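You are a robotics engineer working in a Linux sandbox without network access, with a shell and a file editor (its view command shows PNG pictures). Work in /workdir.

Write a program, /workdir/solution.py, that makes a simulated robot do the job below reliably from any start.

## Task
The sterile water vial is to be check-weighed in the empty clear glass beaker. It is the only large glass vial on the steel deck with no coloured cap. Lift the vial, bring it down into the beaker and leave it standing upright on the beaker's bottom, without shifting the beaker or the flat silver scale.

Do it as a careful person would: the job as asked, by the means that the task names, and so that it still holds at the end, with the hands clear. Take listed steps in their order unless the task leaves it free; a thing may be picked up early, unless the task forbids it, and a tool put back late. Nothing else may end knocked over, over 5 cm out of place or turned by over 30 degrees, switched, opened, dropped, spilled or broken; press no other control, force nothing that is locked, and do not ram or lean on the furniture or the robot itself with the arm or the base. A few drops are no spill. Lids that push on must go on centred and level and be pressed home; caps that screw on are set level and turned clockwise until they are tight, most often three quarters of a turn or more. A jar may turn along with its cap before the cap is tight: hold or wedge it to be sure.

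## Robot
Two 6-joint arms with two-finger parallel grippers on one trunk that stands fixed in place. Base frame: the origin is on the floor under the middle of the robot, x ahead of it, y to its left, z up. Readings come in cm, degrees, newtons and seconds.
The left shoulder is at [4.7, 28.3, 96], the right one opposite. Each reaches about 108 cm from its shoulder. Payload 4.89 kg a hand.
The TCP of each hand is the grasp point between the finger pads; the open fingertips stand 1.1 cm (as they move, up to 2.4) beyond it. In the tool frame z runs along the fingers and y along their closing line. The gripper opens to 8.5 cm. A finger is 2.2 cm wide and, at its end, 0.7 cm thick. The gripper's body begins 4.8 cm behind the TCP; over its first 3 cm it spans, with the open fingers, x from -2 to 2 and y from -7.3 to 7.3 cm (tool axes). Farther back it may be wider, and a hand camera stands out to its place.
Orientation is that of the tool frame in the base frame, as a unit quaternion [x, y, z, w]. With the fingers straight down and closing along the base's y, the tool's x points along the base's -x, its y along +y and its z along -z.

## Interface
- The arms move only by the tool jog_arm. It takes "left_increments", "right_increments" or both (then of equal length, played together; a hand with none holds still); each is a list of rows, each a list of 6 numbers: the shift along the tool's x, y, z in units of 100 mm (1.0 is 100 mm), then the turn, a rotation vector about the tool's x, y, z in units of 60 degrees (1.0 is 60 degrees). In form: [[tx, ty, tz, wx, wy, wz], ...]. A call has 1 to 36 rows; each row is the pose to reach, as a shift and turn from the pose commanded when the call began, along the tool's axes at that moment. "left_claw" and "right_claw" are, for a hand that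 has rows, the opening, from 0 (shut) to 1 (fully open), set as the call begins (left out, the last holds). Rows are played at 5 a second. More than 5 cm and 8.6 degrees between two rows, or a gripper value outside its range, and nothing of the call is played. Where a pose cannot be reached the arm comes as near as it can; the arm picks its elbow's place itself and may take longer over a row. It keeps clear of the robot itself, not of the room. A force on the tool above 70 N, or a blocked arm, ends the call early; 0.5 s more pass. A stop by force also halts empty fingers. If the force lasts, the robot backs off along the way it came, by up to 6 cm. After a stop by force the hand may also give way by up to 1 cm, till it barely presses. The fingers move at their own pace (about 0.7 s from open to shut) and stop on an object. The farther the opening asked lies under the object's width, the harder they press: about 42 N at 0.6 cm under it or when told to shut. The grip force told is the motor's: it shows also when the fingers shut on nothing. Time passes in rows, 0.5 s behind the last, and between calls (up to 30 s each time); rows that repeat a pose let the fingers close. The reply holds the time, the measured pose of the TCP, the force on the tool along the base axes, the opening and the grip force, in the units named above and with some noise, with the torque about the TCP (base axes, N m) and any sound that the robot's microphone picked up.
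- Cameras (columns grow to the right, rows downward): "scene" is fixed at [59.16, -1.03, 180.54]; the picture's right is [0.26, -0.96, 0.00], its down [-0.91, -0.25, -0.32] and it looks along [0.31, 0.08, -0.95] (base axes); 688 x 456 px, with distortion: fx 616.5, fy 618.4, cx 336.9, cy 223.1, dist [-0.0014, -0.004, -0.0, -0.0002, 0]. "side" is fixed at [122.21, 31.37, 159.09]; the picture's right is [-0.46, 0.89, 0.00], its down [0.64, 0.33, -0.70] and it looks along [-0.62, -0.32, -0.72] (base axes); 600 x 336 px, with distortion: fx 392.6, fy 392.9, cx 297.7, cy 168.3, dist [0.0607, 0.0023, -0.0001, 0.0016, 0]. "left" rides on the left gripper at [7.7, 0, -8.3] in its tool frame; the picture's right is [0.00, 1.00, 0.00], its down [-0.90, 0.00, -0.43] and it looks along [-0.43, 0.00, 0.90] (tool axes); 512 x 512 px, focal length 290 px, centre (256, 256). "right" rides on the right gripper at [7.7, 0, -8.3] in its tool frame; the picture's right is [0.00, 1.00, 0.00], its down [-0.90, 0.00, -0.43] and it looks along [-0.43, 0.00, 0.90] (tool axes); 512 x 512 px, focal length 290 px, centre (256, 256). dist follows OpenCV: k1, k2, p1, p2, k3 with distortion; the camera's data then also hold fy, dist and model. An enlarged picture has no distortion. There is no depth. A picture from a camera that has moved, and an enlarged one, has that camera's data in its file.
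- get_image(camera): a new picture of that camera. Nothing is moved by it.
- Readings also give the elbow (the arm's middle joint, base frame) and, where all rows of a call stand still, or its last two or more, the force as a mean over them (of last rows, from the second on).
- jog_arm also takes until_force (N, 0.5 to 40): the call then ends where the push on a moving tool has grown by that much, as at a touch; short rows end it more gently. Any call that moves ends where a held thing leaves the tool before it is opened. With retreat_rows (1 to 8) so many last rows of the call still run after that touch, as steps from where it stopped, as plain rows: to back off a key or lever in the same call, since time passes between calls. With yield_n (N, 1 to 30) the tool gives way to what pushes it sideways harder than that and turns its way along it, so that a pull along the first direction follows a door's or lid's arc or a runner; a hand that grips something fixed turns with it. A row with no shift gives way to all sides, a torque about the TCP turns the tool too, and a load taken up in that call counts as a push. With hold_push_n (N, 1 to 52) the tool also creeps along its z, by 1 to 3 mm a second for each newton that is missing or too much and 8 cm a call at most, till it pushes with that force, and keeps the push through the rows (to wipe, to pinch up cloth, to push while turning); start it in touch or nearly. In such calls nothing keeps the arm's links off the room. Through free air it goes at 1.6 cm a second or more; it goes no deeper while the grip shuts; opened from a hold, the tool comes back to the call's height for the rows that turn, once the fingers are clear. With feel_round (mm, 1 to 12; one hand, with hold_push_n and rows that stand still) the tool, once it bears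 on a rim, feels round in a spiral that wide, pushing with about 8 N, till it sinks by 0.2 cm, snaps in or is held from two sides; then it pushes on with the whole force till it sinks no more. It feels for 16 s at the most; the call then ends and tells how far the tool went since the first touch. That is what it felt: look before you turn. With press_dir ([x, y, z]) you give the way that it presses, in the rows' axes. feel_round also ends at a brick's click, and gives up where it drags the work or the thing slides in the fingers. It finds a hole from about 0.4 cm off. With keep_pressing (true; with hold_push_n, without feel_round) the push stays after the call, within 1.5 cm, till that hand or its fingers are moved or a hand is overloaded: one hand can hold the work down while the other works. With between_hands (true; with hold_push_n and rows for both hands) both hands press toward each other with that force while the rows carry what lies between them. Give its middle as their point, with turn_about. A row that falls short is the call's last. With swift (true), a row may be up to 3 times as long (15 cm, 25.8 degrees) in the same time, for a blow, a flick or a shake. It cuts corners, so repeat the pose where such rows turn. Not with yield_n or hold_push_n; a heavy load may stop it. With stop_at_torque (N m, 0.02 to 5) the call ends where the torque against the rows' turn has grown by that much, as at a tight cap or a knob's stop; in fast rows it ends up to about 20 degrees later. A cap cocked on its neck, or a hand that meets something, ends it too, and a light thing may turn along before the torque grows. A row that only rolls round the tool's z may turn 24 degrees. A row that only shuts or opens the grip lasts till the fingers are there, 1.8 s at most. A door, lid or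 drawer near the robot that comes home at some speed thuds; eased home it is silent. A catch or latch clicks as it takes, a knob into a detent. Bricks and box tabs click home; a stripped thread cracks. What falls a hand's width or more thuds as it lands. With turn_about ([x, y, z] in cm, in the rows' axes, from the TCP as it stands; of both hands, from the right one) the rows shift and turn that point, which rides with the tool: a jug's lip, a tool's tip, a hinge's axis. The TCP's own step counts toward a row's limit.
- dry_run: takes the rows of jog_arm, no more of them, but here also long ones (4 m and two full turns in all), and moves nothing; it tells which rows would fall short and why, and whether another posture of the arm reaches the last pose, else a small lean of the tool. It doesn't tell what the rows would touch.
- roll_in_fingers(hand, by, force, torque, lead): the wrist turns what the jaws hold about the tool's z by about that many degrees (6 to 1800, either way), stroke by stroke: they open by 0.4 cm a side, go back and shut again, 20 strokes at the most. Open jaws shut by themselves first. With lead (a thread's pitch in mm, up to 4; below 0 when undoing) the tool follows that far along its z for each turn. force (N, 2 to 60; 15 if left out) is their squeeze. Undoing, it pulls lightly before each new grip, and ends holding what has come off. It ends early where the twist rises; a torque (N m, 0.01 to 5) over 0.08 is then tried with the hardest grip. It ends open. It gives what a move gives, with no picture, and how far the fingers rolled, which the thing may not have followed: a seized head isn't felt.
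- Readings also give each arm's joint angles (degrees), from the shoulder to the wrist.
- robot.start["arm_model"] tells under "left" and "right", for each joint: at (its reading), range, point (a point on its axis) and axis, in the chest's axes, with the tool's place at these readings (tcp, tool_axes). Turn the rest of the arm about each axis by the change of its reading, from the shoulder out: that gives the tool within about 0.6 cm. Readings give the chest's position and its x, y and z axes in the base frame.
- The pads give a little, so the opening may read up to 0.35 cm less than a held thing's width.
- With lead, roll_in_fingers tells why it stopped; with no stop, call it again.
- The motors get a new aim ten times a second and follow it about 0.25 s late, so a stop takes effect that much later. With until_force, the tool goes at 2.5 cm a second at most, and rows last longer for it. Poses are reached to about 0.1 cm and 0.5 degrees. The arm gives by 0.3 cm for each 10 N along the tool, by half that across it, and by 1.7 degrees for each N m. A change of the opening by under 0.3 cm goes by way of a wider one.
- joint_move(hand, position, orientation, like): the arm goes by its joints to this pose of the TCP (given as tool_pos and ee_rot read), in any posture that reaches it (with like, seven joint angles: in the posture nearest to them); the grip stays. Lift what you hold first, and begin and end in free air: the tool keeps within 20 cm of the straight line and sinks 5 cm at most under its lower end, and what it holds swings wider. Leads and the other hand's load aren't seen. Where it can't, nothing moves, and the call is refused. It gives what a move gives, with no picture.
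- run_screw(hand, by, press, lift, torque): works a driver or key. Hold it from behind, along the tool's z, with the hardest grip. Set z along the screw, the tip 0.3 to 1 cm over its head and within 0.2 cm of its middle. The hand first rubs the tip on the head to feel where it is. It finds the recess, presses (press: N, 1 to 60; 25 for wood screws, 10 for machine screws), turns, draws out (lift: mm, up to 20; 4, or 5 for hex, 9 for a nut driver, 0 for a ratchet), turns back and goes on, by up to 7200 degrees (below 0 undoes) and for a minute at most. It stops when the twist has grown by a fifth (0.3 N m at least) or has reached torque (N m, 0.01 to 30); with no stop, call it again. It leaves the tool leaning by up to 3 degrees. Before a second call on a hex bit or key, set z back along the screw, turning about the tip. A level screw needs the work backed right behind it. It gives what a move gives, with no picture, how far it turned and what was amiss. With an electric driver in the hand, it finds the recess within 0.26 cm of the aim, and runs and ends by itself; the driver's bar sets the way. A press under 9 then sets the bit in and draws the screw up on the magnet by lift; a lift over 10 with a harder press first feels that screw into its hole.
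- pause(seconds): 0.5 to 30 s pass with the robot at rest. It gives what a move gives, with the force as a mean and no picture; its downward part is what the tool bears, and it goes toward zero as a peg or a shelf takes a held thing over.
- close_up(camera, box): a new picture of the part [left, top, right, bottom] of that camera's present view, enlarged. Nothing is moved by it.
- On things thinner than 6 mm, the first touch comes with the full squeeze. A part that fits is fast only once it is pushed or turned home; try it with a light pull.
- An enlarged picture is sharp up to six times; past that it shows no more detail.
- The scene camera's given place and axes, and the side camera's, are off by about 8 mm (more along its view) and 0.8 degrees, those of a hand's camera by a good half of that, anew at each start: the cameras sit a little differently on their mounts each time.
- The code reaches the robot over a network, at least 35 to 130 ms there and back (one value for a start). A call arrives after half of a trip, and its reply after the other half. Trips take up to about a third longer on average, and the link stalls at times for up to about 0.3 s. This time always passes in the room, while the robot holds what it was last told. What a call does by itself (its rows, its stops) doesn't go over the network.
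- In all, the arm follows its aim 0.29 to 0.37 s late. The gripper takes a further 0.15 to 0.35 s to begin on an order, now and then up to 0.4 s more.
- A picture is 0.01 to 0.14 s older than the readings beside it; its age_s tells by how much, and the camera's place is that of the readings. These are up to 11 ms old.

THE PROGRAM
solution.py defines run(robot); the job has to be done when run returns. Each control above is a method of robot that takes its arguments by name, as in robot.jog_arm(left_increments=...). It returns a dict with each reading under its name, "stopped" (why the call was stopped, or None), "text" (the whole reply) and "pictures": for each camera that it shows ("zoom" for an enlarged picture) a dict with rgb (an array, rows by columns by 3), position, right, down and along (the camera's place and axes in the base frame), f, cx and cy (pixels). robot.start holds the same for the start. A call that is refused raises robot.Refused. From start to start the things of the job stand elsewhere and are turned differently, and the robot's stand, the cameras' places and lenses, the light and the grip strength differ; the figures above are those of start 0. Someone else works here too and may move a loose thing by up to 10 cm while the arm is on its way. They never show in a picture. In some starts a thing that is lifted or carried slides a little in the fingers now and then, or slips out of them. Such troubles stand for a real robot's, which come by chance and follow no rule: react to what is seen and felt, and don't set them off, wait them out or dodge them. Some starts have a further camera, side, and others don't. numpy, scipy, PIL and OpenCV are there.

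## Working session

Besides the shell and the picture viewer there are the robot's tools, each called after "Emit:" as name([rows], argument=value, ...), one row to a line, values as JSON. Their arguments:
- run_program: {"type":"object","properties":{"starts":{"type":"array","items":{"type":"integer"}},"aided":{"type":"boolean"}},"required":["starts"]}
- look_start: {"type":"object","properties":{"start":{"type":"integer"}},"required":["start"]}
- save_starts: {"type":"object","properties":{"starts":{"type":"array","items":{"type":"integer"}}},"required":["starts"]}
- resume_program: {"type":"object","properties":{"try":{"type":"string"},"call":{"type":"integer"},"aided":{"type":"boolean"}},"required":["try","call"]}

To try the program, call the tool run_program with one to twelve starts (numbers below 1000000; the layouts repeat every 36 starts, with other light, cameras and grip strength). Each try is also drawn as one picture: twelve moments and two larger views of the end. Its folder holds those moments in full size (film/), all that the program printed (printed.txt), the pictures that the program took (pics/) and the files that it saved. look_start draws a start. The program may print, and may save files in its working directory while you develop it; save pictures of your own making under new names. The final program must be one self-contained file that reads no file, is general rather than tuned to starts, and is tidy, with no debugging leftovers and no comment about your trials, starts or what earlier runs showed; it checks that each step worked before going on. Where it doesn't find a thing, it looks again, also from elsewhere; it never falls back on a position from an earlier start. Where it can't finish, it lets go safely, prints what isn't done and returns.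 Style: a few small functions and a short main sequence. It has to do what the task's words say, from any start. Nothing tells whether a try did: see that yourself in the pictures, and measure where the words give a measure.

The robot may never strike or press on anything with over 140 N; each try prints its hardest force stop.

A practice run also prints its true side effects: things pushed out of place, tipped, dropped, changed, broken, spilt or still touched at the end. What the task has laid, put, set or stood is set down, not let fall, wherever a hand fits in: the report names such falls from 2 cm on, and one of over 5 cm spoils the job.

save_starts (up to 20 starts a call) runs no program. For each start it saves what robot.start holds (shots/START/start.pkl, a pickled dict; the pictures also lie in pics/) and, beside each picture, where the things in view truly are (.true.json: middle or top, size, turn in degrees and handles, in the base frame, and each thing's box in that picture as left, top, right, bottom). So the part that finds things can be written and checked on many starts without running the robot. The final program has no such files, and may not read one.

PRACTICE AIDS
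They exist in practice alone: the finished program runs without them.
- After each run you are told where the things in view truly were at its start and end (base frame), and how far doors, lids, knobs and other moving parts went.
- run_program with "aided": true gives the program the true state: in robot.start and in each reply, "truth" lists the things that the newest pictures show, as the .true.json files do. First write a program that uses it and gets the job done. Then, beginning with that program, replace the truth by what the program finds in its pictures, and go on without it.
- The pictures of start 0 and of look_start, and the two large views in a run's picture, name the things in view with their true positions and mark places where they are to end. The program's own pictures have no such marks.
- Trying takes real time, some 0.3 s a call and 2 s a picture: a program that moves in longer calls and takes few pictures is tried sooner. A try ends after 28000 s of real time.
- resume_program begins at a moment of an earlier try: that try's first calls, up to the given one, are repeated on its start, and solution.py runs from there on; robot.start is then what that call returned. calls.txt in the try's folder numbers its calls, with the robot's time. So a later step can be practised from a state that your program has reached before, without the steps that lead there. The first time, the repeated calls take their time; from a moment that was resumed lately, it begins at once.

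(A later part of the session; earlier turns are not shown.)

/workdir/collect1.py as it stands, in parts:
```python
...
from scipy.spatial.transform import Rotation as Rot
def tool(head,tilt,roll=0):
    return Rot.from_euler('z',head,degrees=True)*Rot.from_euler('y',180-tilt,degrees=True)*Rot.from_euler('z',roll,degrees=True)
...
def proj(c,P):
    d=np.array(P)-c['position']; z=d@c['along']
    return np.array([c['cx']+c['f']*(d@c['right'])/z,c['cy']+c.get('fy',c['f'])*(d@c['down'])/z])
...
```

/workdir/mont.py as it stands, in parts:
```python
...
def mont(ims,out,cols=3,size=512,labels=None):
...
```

```bash
cd /workdir; python3 - <<'E'
s=open('collect1.py').read()
s=s.replace("def tool(","_f=open('trace.txt','w')\n_p=print\ndef print(*a):\n    _p(*a,file=_f,flush=True)\n    if a[0]=='LOST': _p('LOST')\ndef tool(",1)
open('solution.py','w').write(s); open('collect1.py','w').write(s)
E
ls -la runs/003_start1/ runs/003_start1/*/ | head -20
```

```text
runs/003_start1/:
total 16916
drwxr-xr-x 4 agent agent     4096 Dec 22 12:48 .
drwxr-xr-x 9 agent agent     4096 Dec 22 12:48 ..
-rw-r--r-- 1 agent agent      607 Jan  1  1970 calls.txt
drwxr-xr-x 2 agent agent     4096 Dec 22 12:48 film
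-rw-r--r-- 1 agent agent  1241412 Jan  1  1970 film.png
-rw-r--r-- 1 agent agent 16044231 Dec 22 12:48 log.pkl
drwxr-xr-x 2 agent agent     4096 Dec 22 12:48 pics
-rw-r--r-- 1 agent agent     3889 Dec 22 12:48 printed.txt
-rw-r--r-- 1 agent agent     3662 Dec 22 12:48 solution.py

runs/003_start1/film/:
total 2952
drwxr-xr-x 2 agent agent   4096 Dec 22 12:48 .
drwxr-xr-x 4 agent agent   4096 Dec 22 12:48 ..
-rw-r--r-- 1 agent agent 254839 Jan  1  1970 00_0s.png
-rw-r--r-- 1 agent agent 252636 Jan  1  1970 01_6s.png
-rw-r--r-- 1 agent agent 252636 Jan  1  1970 02_6s.png
-rw-r--r-- 1 agent agent 243343 Jan  1  1970 03_12s.png
```

Emit:
run_program(starts=[7,8,9,10,11,12,13,14,15,16,17,18], aided=true)

```text
start 7: the program ran to its end; ended at 37 s after 33 calls; force stops 0; side effects: none; picture: runs/004_start7/film.png
truly, at the start (base frame, cm): sterile water vial middle [84.3, -30.8, 83.3], turned 87.0 degrees; lab beaker middle [90.8, 10.2, 84.5], turned -90.0 degrees
truly, at the end (base frame, cm): sterile water vial middle [91.0, 9.9, 85.5], turned 111.0 degrees; lab beaker middle [90.8, 10.2, 84.5], turned -90.0 degrees; bench scale tare button middle [80.4, 4.5, 79.9], slid to -0.0 (shut 0.0, open 0.2); bench scale middle [89.0, 10.0, 78.9], turned -90.0 degrees; flip cap middle [111.3, 6.8, 89.3], turned -89.0 degrees; flip cap middle [111.4, 0.0, 89.3], turned -111.0 degrees; flip cap middle [110.3, -6.8, 89.3], turned -96.0 degrees; large vancomycin vial middle [111.3, 6.8, 83.7], turned -89.0 degrees; large ampicillin vial middle [111.4, 0.0, 83.7], turned -111.0 degrees; large meropenem vial middle [110.3, -6.8, 83.7], turned -96.0 degrees; steel vial tray middle [110.0, 0.0, 78.9], turned -89.0 degrees; left mixer button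 middle [106.1, -19.1, 82.2], slid to -0.0 (shut 0.0, open 0.4); right mixer button middle [106.1, -23.2, 82.2], slid to -0.0 (shut 0.0, open 0.4); sharps bin middle [90.8, 44.9, 99.0], turned -90.0 degrees; cell power switch middle [113.3, -20.0, 83.8], turned to 22.0 degrees (shut -22.0, open 22.0); carousel index button middle [106.1, -27.3, 82.2], slid to -0.0 (shut 0.0, open 0.4)
truly, parts that move: bench scale tare button slides from 0 (shut) to 2 (open) mm: -0 at the start, -0 to -0 on the way, -0 at the end; left mixer button slides from 0 (shut) to 4 (open) mm: -0 at the start, -0 to -0 on the way, -0 at the end; right mixer button slides from 0 (shut) to 4 (open) mm: -0 at the start, -0 to -0 on the way, -0 at the end; cell power switch turns from -22 (shut) to 22 (open) degrees: 22 at the start, 22 to 22 on the way, 22 at the end; plunger of the small tray syringe slides from 0 (shut) to 59 (open) mm: -0 at the start, -0 to -0 on the way, -0 at the end; carousel index button slides from 0 (shut) to 4 (open) mm: -0 at the start, -0 to -0 on the way, -0 at the end; ultraviolet start button slides from 0 (shut) to 4 (open) mm: -0 at the start, -0 to -0 on the way, -0 at the end; label print button slides from 0 (shut) to 4 (open) mm: -0 at the start, -0 to -0 on the way, -0 at the end

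start 8: the program ran to its end; ended at 36 s after 33 calls; force stops 0; side effects: none; picture: runs/004_start8/film.png
truly, at the start (base frame, cm): sterile water vial middle [87.9, -11.4, 83.3], turned -175.0 degrees; lab beaker middle [85.8, 10.2, 84.5], turned -90.0 degrees; sharps bin middle [85.8, 44.9, 99.0], turned -90.0 degrees; sharps bin shutter middle [88.4, 44.9, 119.8], slid to -0.0 (shut -11.4, open 0.0); bench scale tare button middle [75.4, 4.5, 79.9], slid to -0.0 (shut 0.0, open 0.2); bench scale middle [84.0, 10.0, 78.9], turned -90.0 degrees
truly, at the end (base frame, cm): sterile water vial middle [85.8, 10.1, 85.5], turned -163.0 degrees; lab beaker middle [85.7, 10.1, 84.5], turned -90.0 degrees; bench scale tare button middle [75.4, 4.5, 79.9], slid to -0.0 (shut 0.0, open 0.2); bench scale middle [84.0, 10.0, 78.9], turned -90.0 degrees; flip cap middle [106.3, 6.8, 89.3], turned -89.0 degrees; flip cap middle [106.4, 0.0, 89.3], turned -111.0 degrees; flip cap middle [105.3, -6.8, 89.3], turned -96.0 degrees; large vancomycin vial middle [106.3, 6.8, 83.7], turned -89.0 degrees; large ampicillin vial middle [106.4, 0.0, 83.7], turned -111.0 degrees; large meropenem vial middle [105.3, -6.8, 83.7], turned -96.0 degrees; steel vial tray middle [105.0, 0.0, 78.9], turned -89.0 degrees; left mixer button middle [101.1, -19.1, 82.2], slid to -0.0 (shut 0.0, open 0.4); sharps bin middle [85.8, 44.9, 99.0], turned -90.0 degrees; sharps bin shutter middle [88.4, 44.9, 119.8], slid to -0.0 (shut -11.4, open 0.0); right mixer button middle [101.1, -23.2, 82.2], slid to -0.0 (shut 0.0, open 0.4); cell power switch middle [108.3, -20.0, 83.8], turned to 22.0 degrees (shut -22.0, open 22.0)
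truly, parts that move: sharps bin shutter slides from -114 (shut) to 0 (open) mm: -0 at the start, -0 to -0 on the way, -0 at the end; bench scale tare button slides from 0 (shut) to 2 (open) mm: -0 at the start, -0 to -0 on the way, -0 at the end; left mixer button slides from 0 (shut) to 4 (open) mm: -0 at the start, -0 to -0 on the way, -0 at the end; right mixer button slides from 0 (shut) to 4 (open) mm: -0 at the start, -0 to -0 on the way, -0 at the end; cell power switch turns from -22 (shut) to 22 (open) degrees: 22 at the start, 22 to 22 on the way, 22 at the end; carousel index button slides from 0 (shut) to 4 (open) mm: -0 at the start, -0 to -0 on the way, -0 at the end; ultraviolet start button slides from 0 (shut) to 4 (open) mm: -0 at the start, -0 to -0 on the way, -0 at the end; label print button slides from 0 (shut) to 4 (open) mm: -0 at the start, -0 to -0 on the way, -0 at the end

start 9: the program ran to its end; ended at 39 s after 33 calls; force stops 0; side effects: none; picture: runs/004_start9/film.png
truly, at the start (base frame, cm): sterile water vial middle [84.0, -23.5, 83.3], turned -163.0 degrees; lab beaker middle [95.8, 15.2, 84.5], turned -90.0 degrees
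truly, at the end (base frame, cm): sterile water vial middle [96.0, 15.1, 85.5], turned -144.0 degrees; lab beaker middle [95.8, 15.2, 84.5], turned -90.0 degrees; bench scale tare button middle [85.4, 9.5, 79.9], slid to -0.0 (shut 0.0, open 0.2); bench scale middle [94.0, 15.0, 78.9], turned -90.0 degrees; flip cap middle [116.3, 11.8, 89.3], turned -89.0 degrees; flip cap middle [116.4, 5.0, 89.3], turned -111.0 degrees; flip cap middle [115.3, -1.8, 89.3], turned -96.0 degrees; large vancomycin vial middle [116.3, 11.8, 83.7], turned -89.0 degrees; large ampicillin vial middle [116.4, 5.0, 83.7], turned -111.0 degrees; large meropenem vial middle [115.3, -1.8, 83.7], turned -96.0 degrees; steel vial tray middle [115.0, 5.0, 78.9], turned -89.0 degrees; left mixer button middle [111.1, -14.1, 82.2], slid to -0.0 (shut 0.0, open 0.4); right mixer button middle [111.1, -18.2, 82.2], slid to -0.0 (shut 0.0, open 0.4); sharps bin middle [95.8, 49.9, 99.0], turned -90.0 degrees; cell power switch middle [118.3, -15.0, 83.8], turned to 22.0 degrees (shut -22.0, open 22.0); carousel index button middle [111.1, -22.3, 82.2], slid to -0.0 (shut 0.0, open 0.4)
truly, parts that move: bench scale tare button slides from 0 (shut) to 2 (open) mm: -0 at the start, -0 to -0 on the way, -0 at the end; left mixer button slides from 0 (shut) to 4 (open) mm: -0 at the start, -0 to -0 on the way, -0 at the end; right mixer button slides from 0 (shut) to 4 (open) mm: -0 at the start, -0 to -0 on the way, -0 at the end; cell power switch turns from -22 (shut) to 22 (open) degrees: 22 at the start, 22 to 22 on the way, 22 at the end; carousel index button slides from 0 (shut) to 4 (open) mm: -0 at the start, -0 to -0 on the way, -0 at the end; ultraviolet start button slides from 0 (shut)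 to 4 (open) mm: -0 at the start, -0 to -0 on the way, -0 at the end; label print button slides from 0 (shut) to 4 (open) mm: -0 at the start, -0 to -0 on the way, -0 at the end; right cell drawer slides from 0 (shut) to 360 (open) mm: 0 at the start, 0 to 0 on the way, 0 at the end

start 10: the program ran to its end; ended at 35 s after 33 calls; force stops 0; side effects: none; picture: runs/004_start10/film.png
truly, at the start (base frame, cm): sterile water vial middle [92.7, -18.3, 83.3], turned 155.0 degrees; lab beaker middle [95.8, 15.2, 84.5], turned -90.0 degrees
truly, at the end (base frame, cm): sterile water vial middle [95.9, 15.0, 85.5], turned 172.0 degrees; lab beaker middle [95.8, 15.2, 84.5], turned -90.0 degrees; bench scale tare button middle [85.4, 9.5, 79.9], slid to -0.0 (shut 0.0, open 0.2); bench scale middle [94.0, 15.0, 78.9], turned -90.0 degrees; flip cap middle [116.3, 11.8, 89.3], turned -89.0 degrees; flip cap middle [116.4, 5.0, 89.3], turned -111.0 degrees; flip cap middle [115.3, -1.8, 89.3], turned -96.0 degrees; large vancomycin vial middle [116.3, 11.8, 83.7], turned -89.0 degrees; large ampicillin vial middle [116.4, 5.0, 83.7], turned -111.0 degrees; large meropenem vial middle [115.3, -1.8, 83.7], turned -96.0 degrees; steel vial tray middle [115.0, 5.0, 78.9], turned -89.0 degrees; left mixer button middle [111.1, -14.1, 82.2], slid to -0.0 (shut 0.0, open 0.4); right mixer button middle [111.1, -18.2, 82.2], slid to -0.0 (shut 0.0, open 0.4); sharps bin middle [95.8, 49.9, 99.0], turned -90.0 degrees; cell power switch middle [118.3, -15.0, 83.8], turned to 22.0 degrees (shut -22.0, open 22.0); carousel index button middle [111.1, -22.3, 82.2], slid to -0.0 (shut 0.0, open 0.4)
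truly, parts that move: bench scale tare button slides from 0 (shut) to 2 (open) mm: -0 at the start, -0 to -0 on the way, -0 at the end; left mixer button slides from 0 (shut) to 4 (open) mm: -0 at the start, -0 to -0 on the way, -0 at the end; right mixer button slides from 0 (shut) to 4 (open) mm: -0 at the start, -0 to -0 on the way, -0 at the end; cell power switch turns from -22 (shut) to 22 (open) degrees: 22 at the start, 22 to 22 on the way, 22 at the end; carousel index button slides from 0 (shut) to 4 (open) mm: -0 at the start, -0 to -0 on the way, -0 at the end; ultraviolet start button slides from 0 (shut) to 4 (open) mm: -0 at the start, -0 to -0 on the way, -0 at the end; label print button slides from 0 (shut) to 4 (open) mm: -0 at the start, -0 to -0 on the way, -0 at the end; mix time dial turns from -60 (shut) to 60 (open) degrees: -60 at the start, -60 to -60 on the way, -60 at the end

start 11: the program ran to its end; ended at 37 s after 33 calls; force stops 0; side effects: none; picture: runs/004_start11/film.png
truly, at the start (base frame, cm): sterile water vial middle [101.1, -8.4, 83.3], turned -54.0 degrees; lab beaker middle [95.8, 10.2, 84.5], turned -90.0 degrees
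truly, at the end (base frame, cm): sterile water vial middle [95.8, 9.9, 85.5], turned -43.0 degrees; lab beaker middle [95.8, 10.2, 84.5], turned -90.0 degrees; bench scale tare button middle [85.4, 4.5, 79.9], slid to -0.0 (shut 0.0, open 0.2); bench scale middle [94.0, 10.0, 78.9], turned -90.0 degrees; flip cap middle [116.3, 6.8, 89.3], turned -89.0 degrees; flip cap middle [116.4, 0.0, 89.3], turned -111.0 degrees; flip cap middle [115.3, -6.8, 89.3], turned -96.0 degrees; large vancomycin vial middle [116.3, 6.8, 83.7], turned -89.0 degrees; large ampicillin vial middle [116.4, 0.0, 83.7], turned -111.0 degrees; large meropenem vial middle [115.3, -6.8, 83.7], turned -96.0 degrees; steel vial tray middle [115.0, 0.0, 78.9], turned -89.0 degrees; left mixer button middle [111.1, -19.1, 82.2], slid to -0.0 (shut 0.0, open 0.4); sharps bin middle [95.8, 44.9, 99.0], turned -90.0 degrees; right mixer button middle [111.1, -23.2, 82.2], slid to -0.0 (shut 0.0, open 0.4); cell power switch middle [118.3, -20.0, 83.8], turned to 22.0 degrees (shut -22.0, open 22.0); carousel index button middle [111.1, -27.3, 82.2], slid to -0.0 (shut 0.0, open 0.4)
truly, parts that move: bench scale tare button slides from 0 (shut) to 2 (open) mm: -0 at the start, -0 to -0 on the way, -0 at the end; left mixer button slides from 0 (shut) to 4 (open) mm: -0 at the start, -0 to -0 on the way, -0 at the end; sharps bin shutter slides from -114 (shut) to 0 (open) mm: -0 at the start, -0 to -0 on the way, -0 at the end; right mixer button slides from 0 (shut) to 4 (open) mm: -0 at the start, -0 to -0 on the way, -0 at the end; cell power switch turns from -22 (shut) to 22 (open) degrees: 22 at the start, 22 to 22 on the way, 22 at the end; carousel index button slides from 0 (shut) to 4 (open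) mm: -0 at the start, -0 to -0 on the way, -0 at the end; ultraviolet start button slides from 0 (shut) to 4 (open) mm: -0 at the start, -0 to -0 on the way, -0 at the end; plunger of the small tray syringe slides from 0 (shut) to 59 (open) mm: -0 at the start, -0 to -0 on the way, -0 at the end

start 12: the program ran to its end; ended at 37 s after 33 calls; force stops 0; side effects: none; picture: runs/004_start12/film.png
truly, at the start (base frame, cm): sterile water vial middle [92.9, -18.6, 83.3], turned 64.0 degrees; lab beaker middle [90.8, 15.2, 84.5], turned -90.0 degrees; bench scale tare button middle [80.4, 9.5, 79.9], slid to -0.0 (shut 0.0, open 0.2); sharps bin middle [90.8, 49.9, 99.0], turned -90.0 degrees; bench scale middle [89.0, 15.0, 78.9], turned -90.0 degrees
truly, at the end (base frame, cm): sterile water vial middle [90.7, 15.1, 85.5], turned 83.0 degrees; lab beaker middle [90.8, 15.1, 84.5], turned -90.0 degrees; bench scale tare button middle [80.4, 9.5, 79.9], slid to -0.0 (shut 0.0, open 0.2); bench scale middle [89.0, 15.0, 78.9], turned -90.0 degrees; flip cap middle [111.3, 11.8, 89.3], turned -89.0 degrees; flip cap middle [111.4, 5.0, 89.3], turned -111.0 degrees; flip cap middle [110.3, -1.8, 89.3], turned -96.0 degrees; large vancomycin vial middle [111.3, 11.8, 83.7], turned -89.0 degrees; large ampicillin vial middle [111.4, 5.0, 83.7], turned -111.0 degrees; large meropenem vial middle [110.3, -1.8, 83.7], turned -96.0 degrees; steel vial tray middle [110.0, 5.0, 78.9], turned -89.0 degrees; left mixer button middle [106.1, -14.1, 82.2], slid to -0.0 (shut 0.0, open 0.4); right mixer button middle [106.1, -18.2, 82.2], slid to -0.0 (shut 0.0, open 0.4); sharps bin middle [90.8, 49.9, 99.0], turned -90.0 degrees; cell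 power switch middle [113.3, -15.0, 83.8], turned to 22.0 degrees (shut -22.0, open 22.0); carousel index button middle [106.1, -22.3, 82.2], slid to -0.0 (shut 0.0, open 0.4)
truly, parts that move: bench scale tare button slides from 0 (shut) to 2 (open) mm: -0 at the start, -0 to -0 on the way, -0 at the end; left mixer button slides from 0 (shut) to 4 (open) mm: -0 at the start, -0 to -0 on the way, -0 at the end; right mixer button slides from 0 (shut) to 4 (open) mm: -0 at the start, -0 to -0 on the way, -0 at the end; cell power switch turns from -22 (shut) to 22 (open) degrees: 22 at the start, 22 to 22 on the way, 22 at the end; plunger of the small tray syringe slides from 0 (shut) to 59 (open) mm: -0 at the start, -0 to -0 on the way, -0 at the end; carousel index button slides from 0 (shut) to 4 (open) mm: -0 at the start, -0 to -0 on the way, -0 at the end; ultraviolet start button slides from 0 (shut) to 4 (open) mm: -0 at the start, -0 to -0 on the way, -0 at the end; label print button slides from 0 (shut) to 4 (open) mm: -0 at the start, -0 to -0 on the way, -0 at the end

start 13: the program ran to its end; ended at 38 s after 33 calls; force stops 0; side effects: none; picture: runs/004_start13/film.png
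truly, at the start (base frame, cm): sterile water vial middle [79.8, -41.8, 83.3], turned -133.0 degrees; lab beaker middle [90.8, 5.2, 84.5], turned -90.0 degrees
truly, at the end (base frame, cm): sterile water vial middle [90.8, 5.0, 85.5], turned -104.0 degrees; lab beaker middle [90.8, 5.1, 84.5], turned -90.0 degrees; bench scale tare button middle [80.4, -0.5, 79.9], slid to -0.0 (shut 0.0, open 0.2); bench scale middle [89.0, 5.0, 78.9], turned -90.0 degrees; flip cap middle [111.3, 1.8, 89.3], turned -89.0 degrees; flip cap middle [111.4, -5.0, 89.3], turned -111.0 degrees; flip cap middle [110.3, -11.8, 89.3], turned -96.0 degrees; large vancomycin vial middle [111.3, 1.8, 83.7], turned -89.0 degrees; large ampicillin vial middle [111.4, -5.0, 83.7], turned -111.0 degrees; large meropenem vial middle [110.3, -11.8, 83.7], turned -96.0 degrees; steel vial tray middle [110.0, -5.0, 78.9], turned -89.0 degrees; left mixer button middle [106.1, -24.1, 82.2], slid to -0.0 (shut 0.0, open 0.4); sharps bin middle [90.8, 39.9, 99.0], turned -90.0 degrees; right mixer button middle [106.1, -28.2, 82.2], slid to -0.0 (shut 0.0, open 0.4); cell power switch middle [113.3, -25.0, 83.8], turned to 22.0 degrees (shut -22.0, open 22.0); carousel index button middle [106.1, -32.3, 82.2], slid to -0.0 (shut 0.0, open 0.4)
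truly, parts that move: bench scale tare button slides from 0 (shut) to 2 (open) mm: -0 at the start, -0 to -0 on the way, -0 at the end; left mixer button slides from 0 (shut) to 4 (open) mm: -0 at the start, -0 to -0 on the way, -0 at the end; sharps bin shutter slides from -114 (shut) to 0 (open) mm: -0 at the start, -0 to -0 on the way, -0 at the end; right mixer button slides from 0 (shut) to 4 (open) mm: -0 at the start, -0 to -0 on the way, -0 at the end; cell power switch turns from -22 (shut) to 22 (open) degrees: 22 at the start, 22 to 22 on the way, 22 at the end; plunger of the small tray syringe slides from 0 (shut) to 59 (open) mm: -0 at the start, -0 to -0 on the way, -0 at the end; carousel index button slides from 0 (shut) to 4 (open) mm: -0 at the start, -0 to -0 on the way, -0 at the end; ultraviolet start button slides from 0 (shut) to 4 (open) mm: -0 at the start, -0 to -0 on the way, -0 at the end

start 14: the program ran to its end; ended at 36 s after 33 calls; force stops 0; side effects: none; picture: runs/004_start14/film.png
truly, at the start (base frame, cm): sterile water vial middle [90.0, -22.5, 83.3], turned -44.0 degrees; lab beaker middle [90.8, 10.2, 84.5], turned -90.0 degrees
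truly, at the end (base frame, cm): sterile water vial middle [90.8, 10.0, 85.5], turned -26.0 degrees; lab beaker middle [90.8, 10.2, 84.5], turned -90.0 degrees; bench scale tare button middle [80.4, 4.5, 79.9], slid to -0.0 (shut 0.0, open 0.2); bench scale middle [89.0, 10.0, 78.9], turned -90.0 degrees; flip cap middle [111.3, 6.8, 89.3], turned -89.0 degrees; flip cap middle [111.4, 0.0, 89.3], turned -111.0 degrees; flip cap middle [110.3, -6.8, 89.3], turned -96.0 degrees; large vancomycin vial middle [111.3, 6.8, 83.7], turned -89.0 degrees; large ampicillin vial middle [111.4, 0.0, 83.7], turned -111.0 degrees; large meropenem vial middle [110.3, -6.8, 83.7], turned -96.0 degrees; steel vial tray middle [110.0, 0.0, 78.9], turned -89.0 degrees; left mixer button middle [106.1, -19.1, 82.2], slid to -0.0 (shut 0.0, open 0.4); right mixer button middle [106.1, -23.2, 82.2], slid to -0.0 (shut 0.0, open 0.4); sharps bin middle [90.8, 44.9, 99.0], turned -90.0 degrees; cell power switch middle [113.3, -20.0, 83.8], turned to 22.0 degrees (shut -22.0, open 22.0); carousel index button middle [106.1, -27.3, 82.2], slid to -0.0 (shut 0.0, open 0.4)
truly, parts that move: bench scale tare button slides from 0 (shut) to 2 (open) mm: -0 at the start, -0 to -0 on the way, -0 at the end; left mixer button slides from 0 (shut) to 4 (open) mm: -0 at the start, -0 to -0 on the way, -0 at the end; right mixer button slides from 0 (shut) to 4 (open) mm: -0 at the start, -0 to -0 on the way, -0 at the end; cell power switch turns from -22 (shut) to 22 (open) degrees: 22 at the start, 22 to 22 on the way, 22 at the end; plunger of the small tray syringe slides from 0 (shut) to 59 (open) mm: -0 at the start, -0 to -0 on the way, -0 at the end; carousel index button slides from 0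 (shut) to 4 (open) mm: -0 at the start, -0 to -0 on the way, -0 at the end; ultraviolet start button slides from 0 (shut) to 4 (open) mm: -0 at the start, -0 to -0 on the way, -0 at the end; label print button slides from 0 (shut) to 4 (open) mm: -0 at the start, -0 to -0 on the way, -0 at the end

start 15: the program ran to its end; ended at 35 s after 33 calls; force stops 0; side effects: none; picture: runs/004_start15/film.png
truly, at the start (base frame, cm): sterile water vial middle [90.9, -9.3, 83.3], turned 38.0 degrees; lab beaker middle [85.8, 10.2, 84.5], turned -90.0 degrees
truly, at the end (base frame, cm): sterile water vial middle [85.7, 10.1, 85.5], turned 50.0 degrees; lab beaker middle [85.7, 10.2, 84.5], turned -90.0 degrees; bench scale tare button middle [75.4, 4.5, 79.9], slid to -0.0 (shut 0.0, open 0.2); bench scale middle [84.0, 10.0, 78.9], turned -90.0 degrees; flip cap middle [106.3, 6.8, 89.3], turned -89.0 degrees; flip cap middle [106.4, 0.0, 89.3], turned -111.0 degrees; flip cap middle [105.3, -6.8, 89.3], turned -96.0 degrees; large vancomycin vial middle [106.3, 6.8, 83.7], turned -89.0 degrees; large ampicillin vial middle [106.4, 0.0, 83.7], turned -111.0 degrees; large meropenem vial middle [105.3, -6.8, 83.7], turned -96.0 degrees; steel vial tray middle [105.0, 0.0, 78.9], turned -89.0 degrees; left mixer button middle [101.1, -19.1, 82.2], slid to -0.0 (shut 0.0, open 0.4); right mixer button middle [101.1, -23.2, 82.2], slid to -0.0 (shut 0.0, open 0.4); sharps bin middle [85.8, 44.9, 99.0], turned -90.0 degrees; cell power switch middle [108.3, -20.0, 83.8], turned to 22.0 degrees (shut -22.0, open 22.0); carousel index button middle [101.1, -27.3, 82.2], slid to -0.0 (shut 0.0, open 0.4)
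truly, parts that move: bench scale tare button slides from 0 (shut) to 2 (open) mm: -0 at the start, -0 to -0 on the way, -0 at the end; left mixer button slides from 0 (shut) to 4 (open) mm: -0 at the start, -0 to -0 on the way, -0 at the end; right mixer button slides from 0 (shut) to 4 (open) mm: -0 at the start, -0 to -0 on the way, -0 at the end; cell power switch turns from -22 (shut) to 22 (open) degrees: 22 at the start, 22 to 22 on the way, 22 at the end; plunger of the small tray syringe slides from 0 (shut) to 59 (open) mm: -0 at the start, -0 to -0 on the way, -0 at the end; carousel index button slides from 0 (shut) to 4 (open) mm: -0 at the start, -0 to -0 on the way, -0 at the end; ultraviolet start button slides from 0 (shut) to 4 (open) mm: -0 at the start, -0 to -0 on the way, -0 at the end; mix time dial turns from -60 (shut) to 60 (open) degrees: -60 at the start, -60 to -60 on the way, -60 at the end

start 16: the program ran to its end; ended at 38 s after 33 calls; force stops 0; side effects: none; picture: runs/004_start16/film.png
truly, at the start (base frame, cm): sterile water vial middle [99.2, -34.8, 83.3], turned -174.0 degrees; lab beaker middle [90.8, 10.2, 84.5], turned -90.0 degrees
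truly, at the end (base frame, cm): sterile water vial middle [90.6, 9.8, 85.5], turned -141.0 degrees; lab beaker middle [90.8, 10.2, 84.5], turned -90.0 degrees; bench scale tare button middle [80.4, 4.5, 79.9], slid to -0.0 (shut 0.0, open 0.2); bench scale middle [89.0, 10.0, 78.9], turned -90.0 degrees; flip cap middle [111.3, 6.8, 89.3], turned -89.0 degrees; flip cap middle [111.4, 0.0, 89.3], turned -111.0 degrees; flip cap middle [110.3, -6.8, 89.3], turned -96.0 degrees; large vancomycin vial middle [111.3, 6.8, 83.7], turned -89.0 degrees; large ampicillin vial middle [111.4, 0.0, 83.7], turned -111.0 degrees; large meropenem vial middle [110.3, -6.8, 83.7], turned -96.0 degrees; steel vial tray middle [110.0, 0.0, 78.9], turned -89.0 degrees; left mixer button middle [106.1, -19.1, 82.2], slid to -0.0 (shut 0.0, open 0.4); right mixer button middle [106.1, -23.2, 82.2], slid to -0.0 (shut 0.0, open 0.4); sharps bin middle [90.8, 44.9, 99.0], turned -90.0 degrees; cell power switch middle [113.3, -20.0, 83.8], turned to 22.0 degrees (shut -22.0, open 22.0); carousel index button middle [106.1, -27.3, 82.2], slid to -0.0 (shut 0.0, open 0.4)
truly, parts that move: bench scale tare button slides from 0 (shut) to 2 (open) mm: -0 at the start, -0 to -0 on the way, -0 at the end; left mixer button slides from 0 (shut) to 4 (open) mm: -0 at the start, -0 to -0 on the way, -0 at the end; right mixer button slides from 0 (shut) to 4 (open) mm: -0 at the start, -0 to -0 on the way, -0 at the end; cell power switch turns from -22 (shut) to 22 (open) degrees: 22 at the start, 22 to 22 on the way, 22 at the end; plunger of the small tray syringe slides from 0 (shut) to 59 (open) mm: -0 at the start, -0 to -0 on the way, -0 at the end; carousel index button slides from 0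 (shut) to 4 (open) mm: -0 at the start, -0 to -0 on the way, -0 at the end; ultraviolet start button slides from 0 (shut) to 4 (open) mm: -0 at the start, -0 to -0 on the way, -0 at the end; label print button slides from 0 (shut) to 4 (open) mm: -0 at the start, -0 to -0 on the way, -0 at the end

start 17: the program ran to its end; ended at 38 s after 33 calls; force stops 0; side effects: none; picture: runs/004_start17/film.png
truly, at the start (base frame, cm): sterile water vial middle [84.8, -39.1, 83.3], turned 75.0 degrees; lab beaker middle [85.8, 10.2, 84.5], turned -90.0 degrees; bench scale tare button middle [75.4, 4.5, 79.9], slid to -0.0 (shut 0.0, open 0.2); bench scale middle [84.0, 10.0, 78.9], turned -90.0 degrees
truly, at the end (base frame, cm): sterile water vial middle [85.9, 9.9, 85.5], turned 106.0 degrees; lab beaker middle [85.8, 10.2, 84.5], turned -90.0 degrees; bench scale tare button middle [75.4, 4.5, 79.9], slid to -0.0 (shut 0.0, open 0.2); bench scale middle [84.0, 10.0, 78.9], turned -90.0 degrees; flip cap middle [106.3, 6.8, 89.3], turned -89.0 degrees; flip cap middle [106.4, 0.0, 89.3], turned -111.0 degrees; flip cap middle [105.3, -6.8, 89.3], turned -96.0 degrees; large vancomycin vial middle [106.3, 6.8, 83.7], turned -89.0 degrees; large ampicillin vial middle [106.4, 0.0, 83.7], turned -111.0 degrees; large meropenem vial middle [105.3, -6.8, 83.7], turned -96.0 degrees; steel vial tray middle [105.0, 0.0, 78.9], turned -89.0 degrees; left mixer button middle [101.1, -19.1, 82.2], slid to -0.0 (shut 0.0, open 0.4); right mixer button middle [101.1, -23.2, 82.2], slid to -0.0 (shut 0.0, open 0.4); sharps bin middle [85.8, 44.9, 99.0], turned -90.0 degrees; cell power switch middle [108.3, -20.0, 83.8], turned to 22.0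 degrees (shut -22.0, open 22.0); carousel index button middle [101.1, -27.3, 82.2], slid to -0.0 (shut 0.0, open 0.4)
truly, parts that move: bench scale tare button slides from 0 (shut) to 2 (open) mm: -0 at the start, -0 to -0 on the way, -0 at the end; left mixer button slides from 0 (shut) to 4 (open) mm: -0 at the start, -0 to -0 on the way, -0 at the end; right mixer button slides from 0 (shut) to 4 (open) mm: -0 at the start, -0 to -0 on the way, -0 at the end; cell power switch turns from -22 (shut) to 22 (open) degrees: 22 at the start, 22 to 22 on the way, 22 at the end; carousel index button slides from 0 (shut) to 4 (open) mm: -0 at the start, -0 to -0 on the way, -0 at the end; plunger of the small tray syringe slides from 0 (shut) to 59 (open) mm: -0 at the start, -0 to -0 on the way, -0 at the end; ultraviolet start button slides from 0 (shut) to 4 (open) mm: -0 at the start, -0 to -0 on the way, -0 at the end; label print button slides from 0 (shut) to 4 (open) mm: -0 at the start, -0 to -0 on the way, -0 at the end

start 18: the program ran to its end; ended at 22 s after 24 calls; force stops 0; side effects: none; picture: runs/004_start18/film.png
truly, at the start (base frame, cm): sterile water vial middle [74.5, -1.2, 83.3], turned 56.0 degrees; lab beaker middle [85.8, 15.2, 84.5], turned -90.0 degrees
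truly, at the end (base frame, cm): sterile water vial middle [74.7, -1.9, 83.3], turned 58.0 degrees; lab beaker middle [85.8, 15.2, 84.5], turned -90.0 degrees; bench scale tare button middle [75.4, 9.5, 79.9], slid to -0.0 (shut 0.0, open 0.2); bench scale middle [84.0, 15.0, 78.9], turned -90.0 degrees
truly, parts that move: bench scale tare button slides from 0 (shut) to 2 (open) mm: -0 at the start, -0 to -0 on the way, -0 at the end; left mixer button slides from 0 (shut) to 4 (open) mm: -0 at the start, -0 to -0 on the way, -0 at the end; right mixer button slides from 0 (shut) to 4 (open) mm: -0 at the start, -0 to -0 on the way, -0 at the end; cell power switch turns from -22 (shut) to 22 (open) degrees: 22 at the start, 22 to 22 on the way, 22 at the end; plunger of the small tray syringe slides from 0 (shut) to 59 (open) mm: -0 at the start, -0 to -0 on the way, -0 at the end; label print button slides from 0 (shut) to 4 (open) mm: -0 at the start, -0 to -0 on the way, -0 at the end; right cell drawer slides from 0 (shut) to 360 (open) mm: 0 at the start, 0 to 0 on the way, 0 at the end
LOST
```

```bash
cd /workdir; tail -12 runs/004_start18/trace.txt | cut -c1-400; python3 - <<'E'
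import pickle,glob,numpy as np
from scipy.spatial.transform import Rotation as Rot
for f in sorted(glob.glob('runs/00[34]*/log.pkl')):
    L=pickle.load(open(f,'rb')); o=[]
    for e in L:
        v=e['truth']['sterile water vial']
        if e['tag'] in('h0','h2','h4'): o.append((np.round(Rot.from_quat(e['rot']).inv().apply(v['centre']-e['pos']),1).tolist(),v['tilt']))
        if e['tag']=='v3': o.append(np.round(np.subtract(v['centre'],L[0]['truth']['sterile water vial']['centre']),1).tolist())
    print(f[5:-8],*o)
E
```

```text
go [73.77 -1.63 89.03] -> [[73.77, -1.78, 89.01], [-0.2, -0.7, 0.0], 8.52, 0.1] None 12.6 []
    v2 {'centre': [74.5, -1.2, 83.3], 'tilt': 0, 'foot_top_z': [78.0, 88.7]} [85.8, 15.2, 84.5]
go [73.77 -1.63 89.03] -> [[73.8, -1.59, 89.0], [0.6, -1.7, 0.2], 8.52, 0.1] None 13.8 []
    v3 {'centre': [74.5, -1.2, 83.3], 'tilt': 0, 'foot_top_z': [78.0, 88.7]} [85.8, 15.2, 84.5]
go [73.8  -1.59 89.  ] -> [[73.8, -1.61, 89.15], [0.7, -0.4, 1.9], 2.04, 43.0] None 15.5 []
go [ 73.77  -1.63 102.53] -> [[73.9, -1.56, 100.99], [0.7, -0.4, 0.4], 0.0, 33.9] stopped in row 8 (right hand): the held thing left the tool; the commanded pose is now the measured one 17.6 ['stopped in row 8 (right hand): the held thing left the tool; the commanded pose is now the measured one']
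    h0 {'centre': [74.7, -1.9, 83.3], 'tilt': 0, 'foot_top_z': [78.0, 88.7]} [85.8, 15.2, 84.5]
LOST
    lost {'centre': [74.7, -1.9, 83.3], 'tilt': 0, 'foot_top_z': [78.0, 88.7]} [85.8, 15.2, 84.5]
go [ 58.9   -1.56 105.99] -> [[58.9, -1.57, 105.96], [0.0, 0.2, 0.3], 8.5, 0.0] None 22.0 []
    lost2 {'centre': [74.7, -1.9, 83.3], 'tilt': 0, 'foot_top_z': [78.0, 88.7]} [85.8, 15.2, 84.5]
    lost_scene {'centre': [74.7, -1.9, 83.3], 'tilt': 0, 'foot_top_z': [78.0, 88.7]} [85.8, 15.2, 84.5]
003_start1 [0.0, 0.0, 0.0] ([4.4, -0.0, 3.7], 0) ([4.4, 0.0, 3.8], 0) ([4.4, 0.1, 3.7], 0)
003_start2 [0.0, 0.0, 0.0] ([4.3, 0.0, 3.7], 0) ([4.3, 0.1, 3.6], 0) ([4.3, -0.0, 3.6], 0)
003_start3 [0.0, 0.0, 0.0] ([4.2, 0.0, 3.8], 1) ([4.2, 0.0, 3.9], 0) ([4.3, 0.0, 3.9], 0)
003_start4 [0.0, 0.0, 0.0] ([4.4, -0.1, 3.7], 1) ([4.4, -0.1, 3.7], 1) ([4.5, -0.1, 3.7], 1)
003_start5 [0.0, 0.0, 0.0] ([4.3, -0.1, 3.7], 1) ([4.3, -0.1, 3.7], 1) ([4.3, -0.0, 3.7], 1)
003_start6 [0.0, 0.0, 0.0] ([4.5, -0.0, 3.7], 0) ([4.5, 0.0, 3.6], 0) ([4.5, -0.0, 3.7], 0)
004_start10 [0.0, 0.0, 0.0] ([4.4, 0.0, 3.8], 0) ([4.4, 0.0, 3.8], 0) ([4.4, 0.1, 3.8], 0)
004_start11 [0.0, 0.0, 0.0] ([4.4, 0.0, 3.7], 1) ([4.3, -0.0, 3.7], 1) ([4.4, -0.0, 3.8], 0)
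004_start12 [0.0, 0.0, 0.0] ([4.5, 0.0, 3.8], 1) ([4.5, 0.1, 3.8], 0) ([4.4, 0.0, 3.8], 0)
004_start13 [0.0, 0.0, 0.0] ([4.3, -0.0, 3.8], 0) ([4.3, -0.0, 3.8], 0) ([4.2, -0.0, 3.9], 0)
004_start14 [0.0, 0.0, 0.0] ([4.3, 0.0, 3.7], 1) ([4.4, 0.1, 3.7], 0) ([4.3, 0.1, 3.7], 0)
004_start15 [0.0, 0.0, 0.0] ([4.4, 0.1, 3.7], 0) ([4.4, 0.1, 3.7], 0) ([4.4, -0.0, 3.7], 0)
004_start16 [0.0, 0.0, 0.0] ([4.6, -0.1, 3.7], 1) ([4.3, 0.0, 3.4], 0) ([4.2, -0.0, 3.4], 0)
004_start17 [0.0, 0.0, 0.0] ([4.4, 0.0, 3.7], 0) ([4.4, 0.0, 3.7], 0) ([4.4, 0.0, 3.7], 0)
004_start18 [0.0, 0.0, 0.0] ([14.7, -0.7, 9.9], 0)
004_start7 [0.0, 0.0, 0.0] ([4.4, -0.0, 3.7], 0) ([4.4, 0.0, 3.8], 0) ([4.4, 0.0, 3.7], 0)
004_start8 [0.0, 0.0, 0.0] ([4.4, 0.0, 3.8], 0) ([4.4, -0.0, 3.8], 0) ([4.4, -0.0, 3.8], 1)
004_start9 [0.0, 0.0, 0.0] ([4.4, -0.1, 3.8], 1) ([4.3, -0.1, 3.9], 0) ([4.3, -0.0, 3.8], 1)
```

```bash
cd /workdir; cat > data.py <<'E'
import pickle,glob,re,numpy as np
def load(pat='runs/00[34]*/log.pkl'):
    D={}
    for f in glob.glob(pat):
        D[int(re.search(r'start(\d+)',f).group(1))]={e['tag']:e for e in pickle.load(open(f,'rb'))}
    return dict(sorted(D.items()))
def tv(e): t=e['truth']['sterile water vial']; return np.array(t['centre'])-[0,0,5.3]
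def tb(e): t=e['truth']['lab beaker']; c=t['centre']; return np.array([round((c[0]-.76)/5)*5+.76,round(c[1]/5)*5-.03,79.8])
E
python3 - <<'E'
from data import *; from mont import mont
D=load()
ks=list(D)
mont([D[s]['zoom_v']['pic']['rgb'][:,:,::-1] for s in ks]+[D[s]['zoom_b']['pic']['rgb'][:,:,::-1] for s in ks[:6]]+[D[s]['v0']['pic']['rgb'][::-1,::-1,::-1][220:420,156:356] for s in ks[:6]]+[D[s]['b%d'%(s%3)]['pic']['rgb'][::-1,::-1,::-1][220:420,156:356] for s in ks[:6]],'v/a.png',6,256,[str(s) for s in ks+ks[:6]*3])
E
```

```text
(no output)
```

View /workdir/v/a.png

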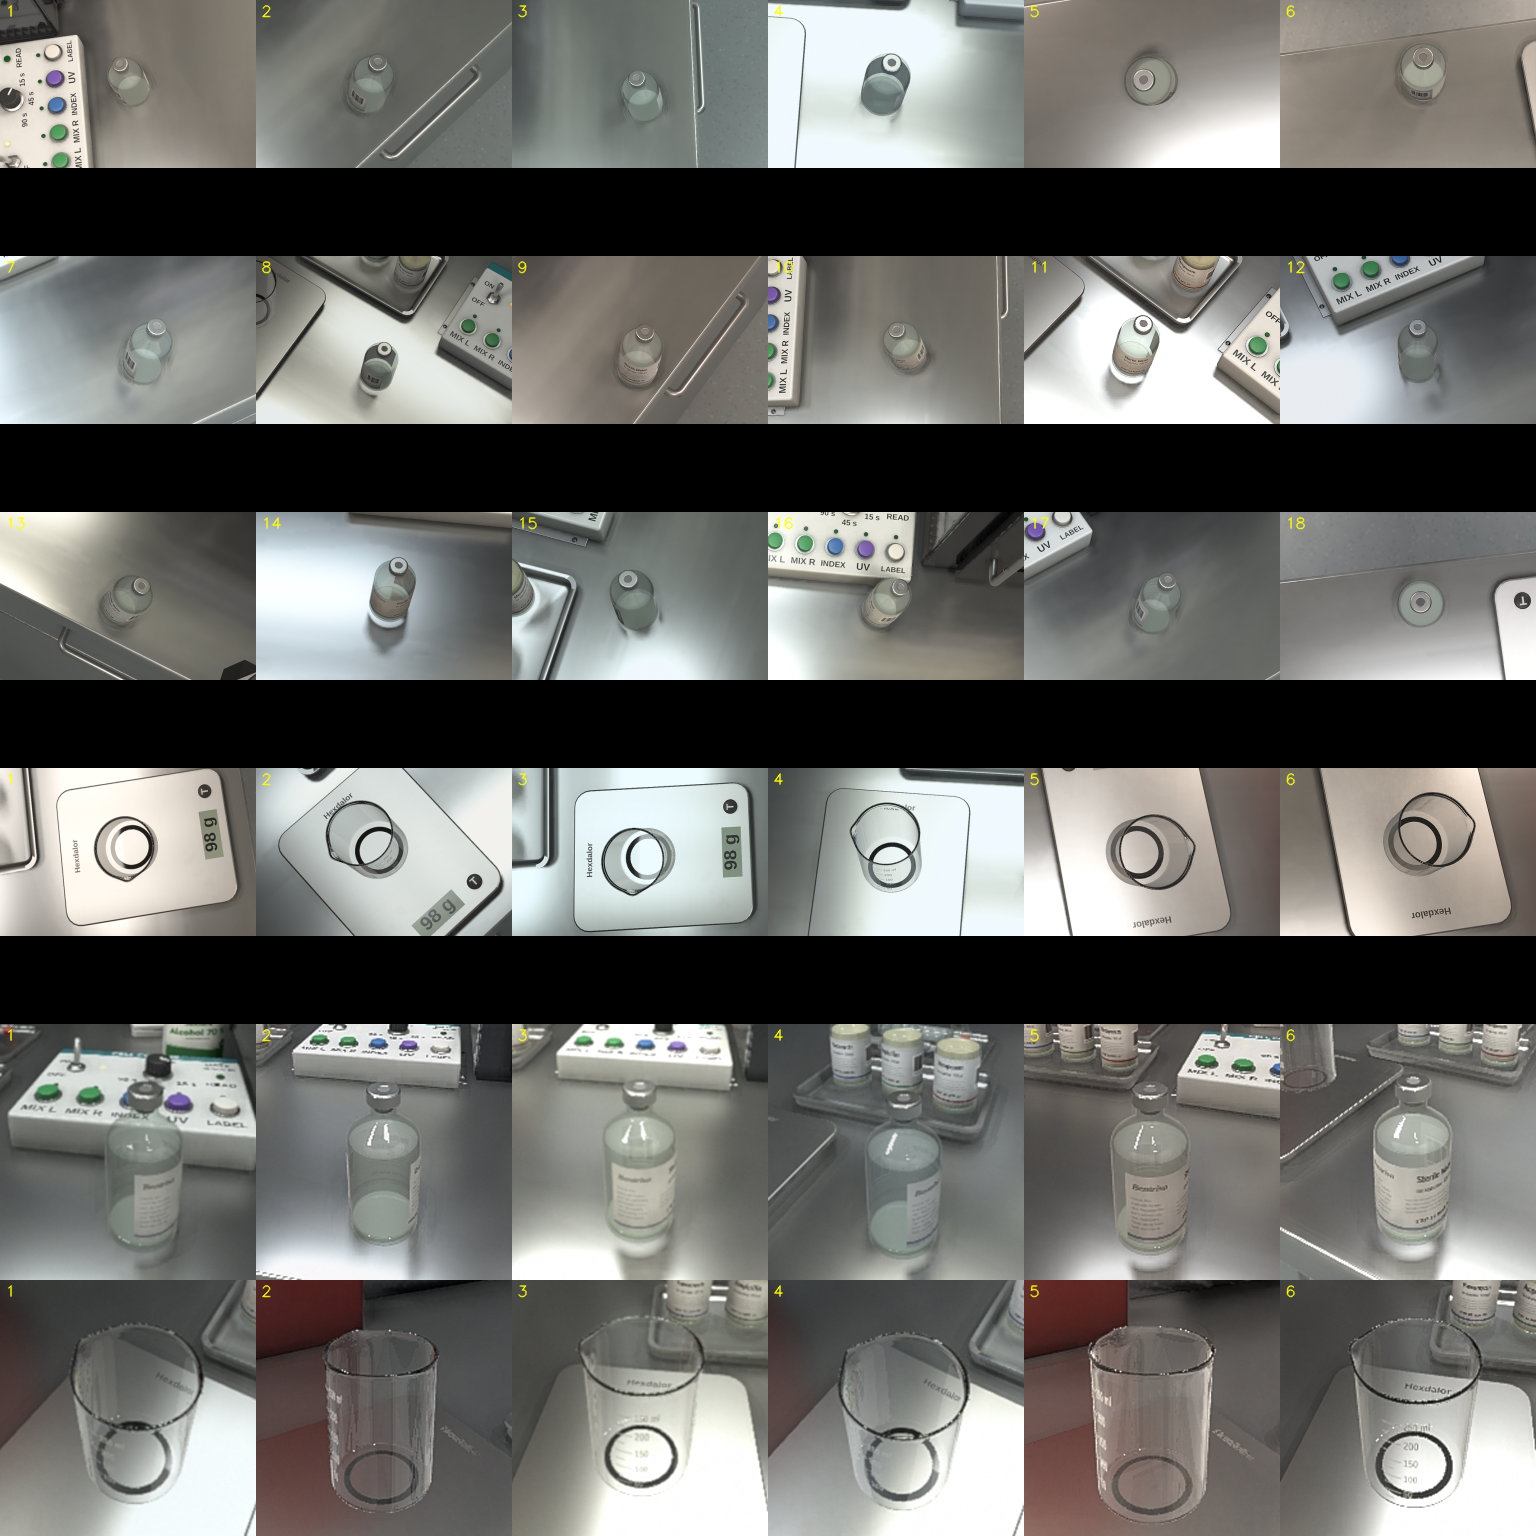

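```bash
cd /workdir; python3 - <<'E'
from data import *; from mont import mont
import cv2
D=load()
def proj(c,P):
    d=np.array(P)-c['position']; z=d@c['along']
    return np.stack([c['cx']+c['f']*(d@c['right'])/z,c['cy']+c.get('fy',c['f'])*(d@c['down'])/z],-1)
ims=[]
for s,tag in ((2,'v3'),(12,'h2'),(17,'v3')):
    e=D[s][tag]; c=e['pic']; v=tv(e); f=v-c['position']; f[2]=0; f/=np.linalg.norm(f); r=np.cross(f,[0,0,1])
    X,Z=np.meshgrid(np.arange(-3.5,3.5,1/70),np.arange(11.5,-2.5,-1/70))
    u=proj(c,v+X[...,None]*r+Z[...,None]*[0,0,1]).astype('f4')
    im=cv2.remap(c['rgb'][:,:,::-1],u[...,0],u[...,1],cv2.INTER_CUBIC)
    im=np.clip(im*1.5,0,255).astype('u1')
    for z in range(-2,12): cv2.putText(im,'-%d'%z,(0,int((11.5-z)*70)+4),0,.5,(0,255,255))
    for x in range(-3,4): cv2.line(im,(int((x+3.5)*70),0),(int((x+3.5)*70),12),(0,255,255))
    ims.append(im); print(c['position']-v)
cv2.imwrite('v/a.png',np.hstack(ims))
E
```

```text
[-11.77  -2.38   8.84]
[-9.95 -6.73  8.92]
[-11.84  -0.5    8.92]
```

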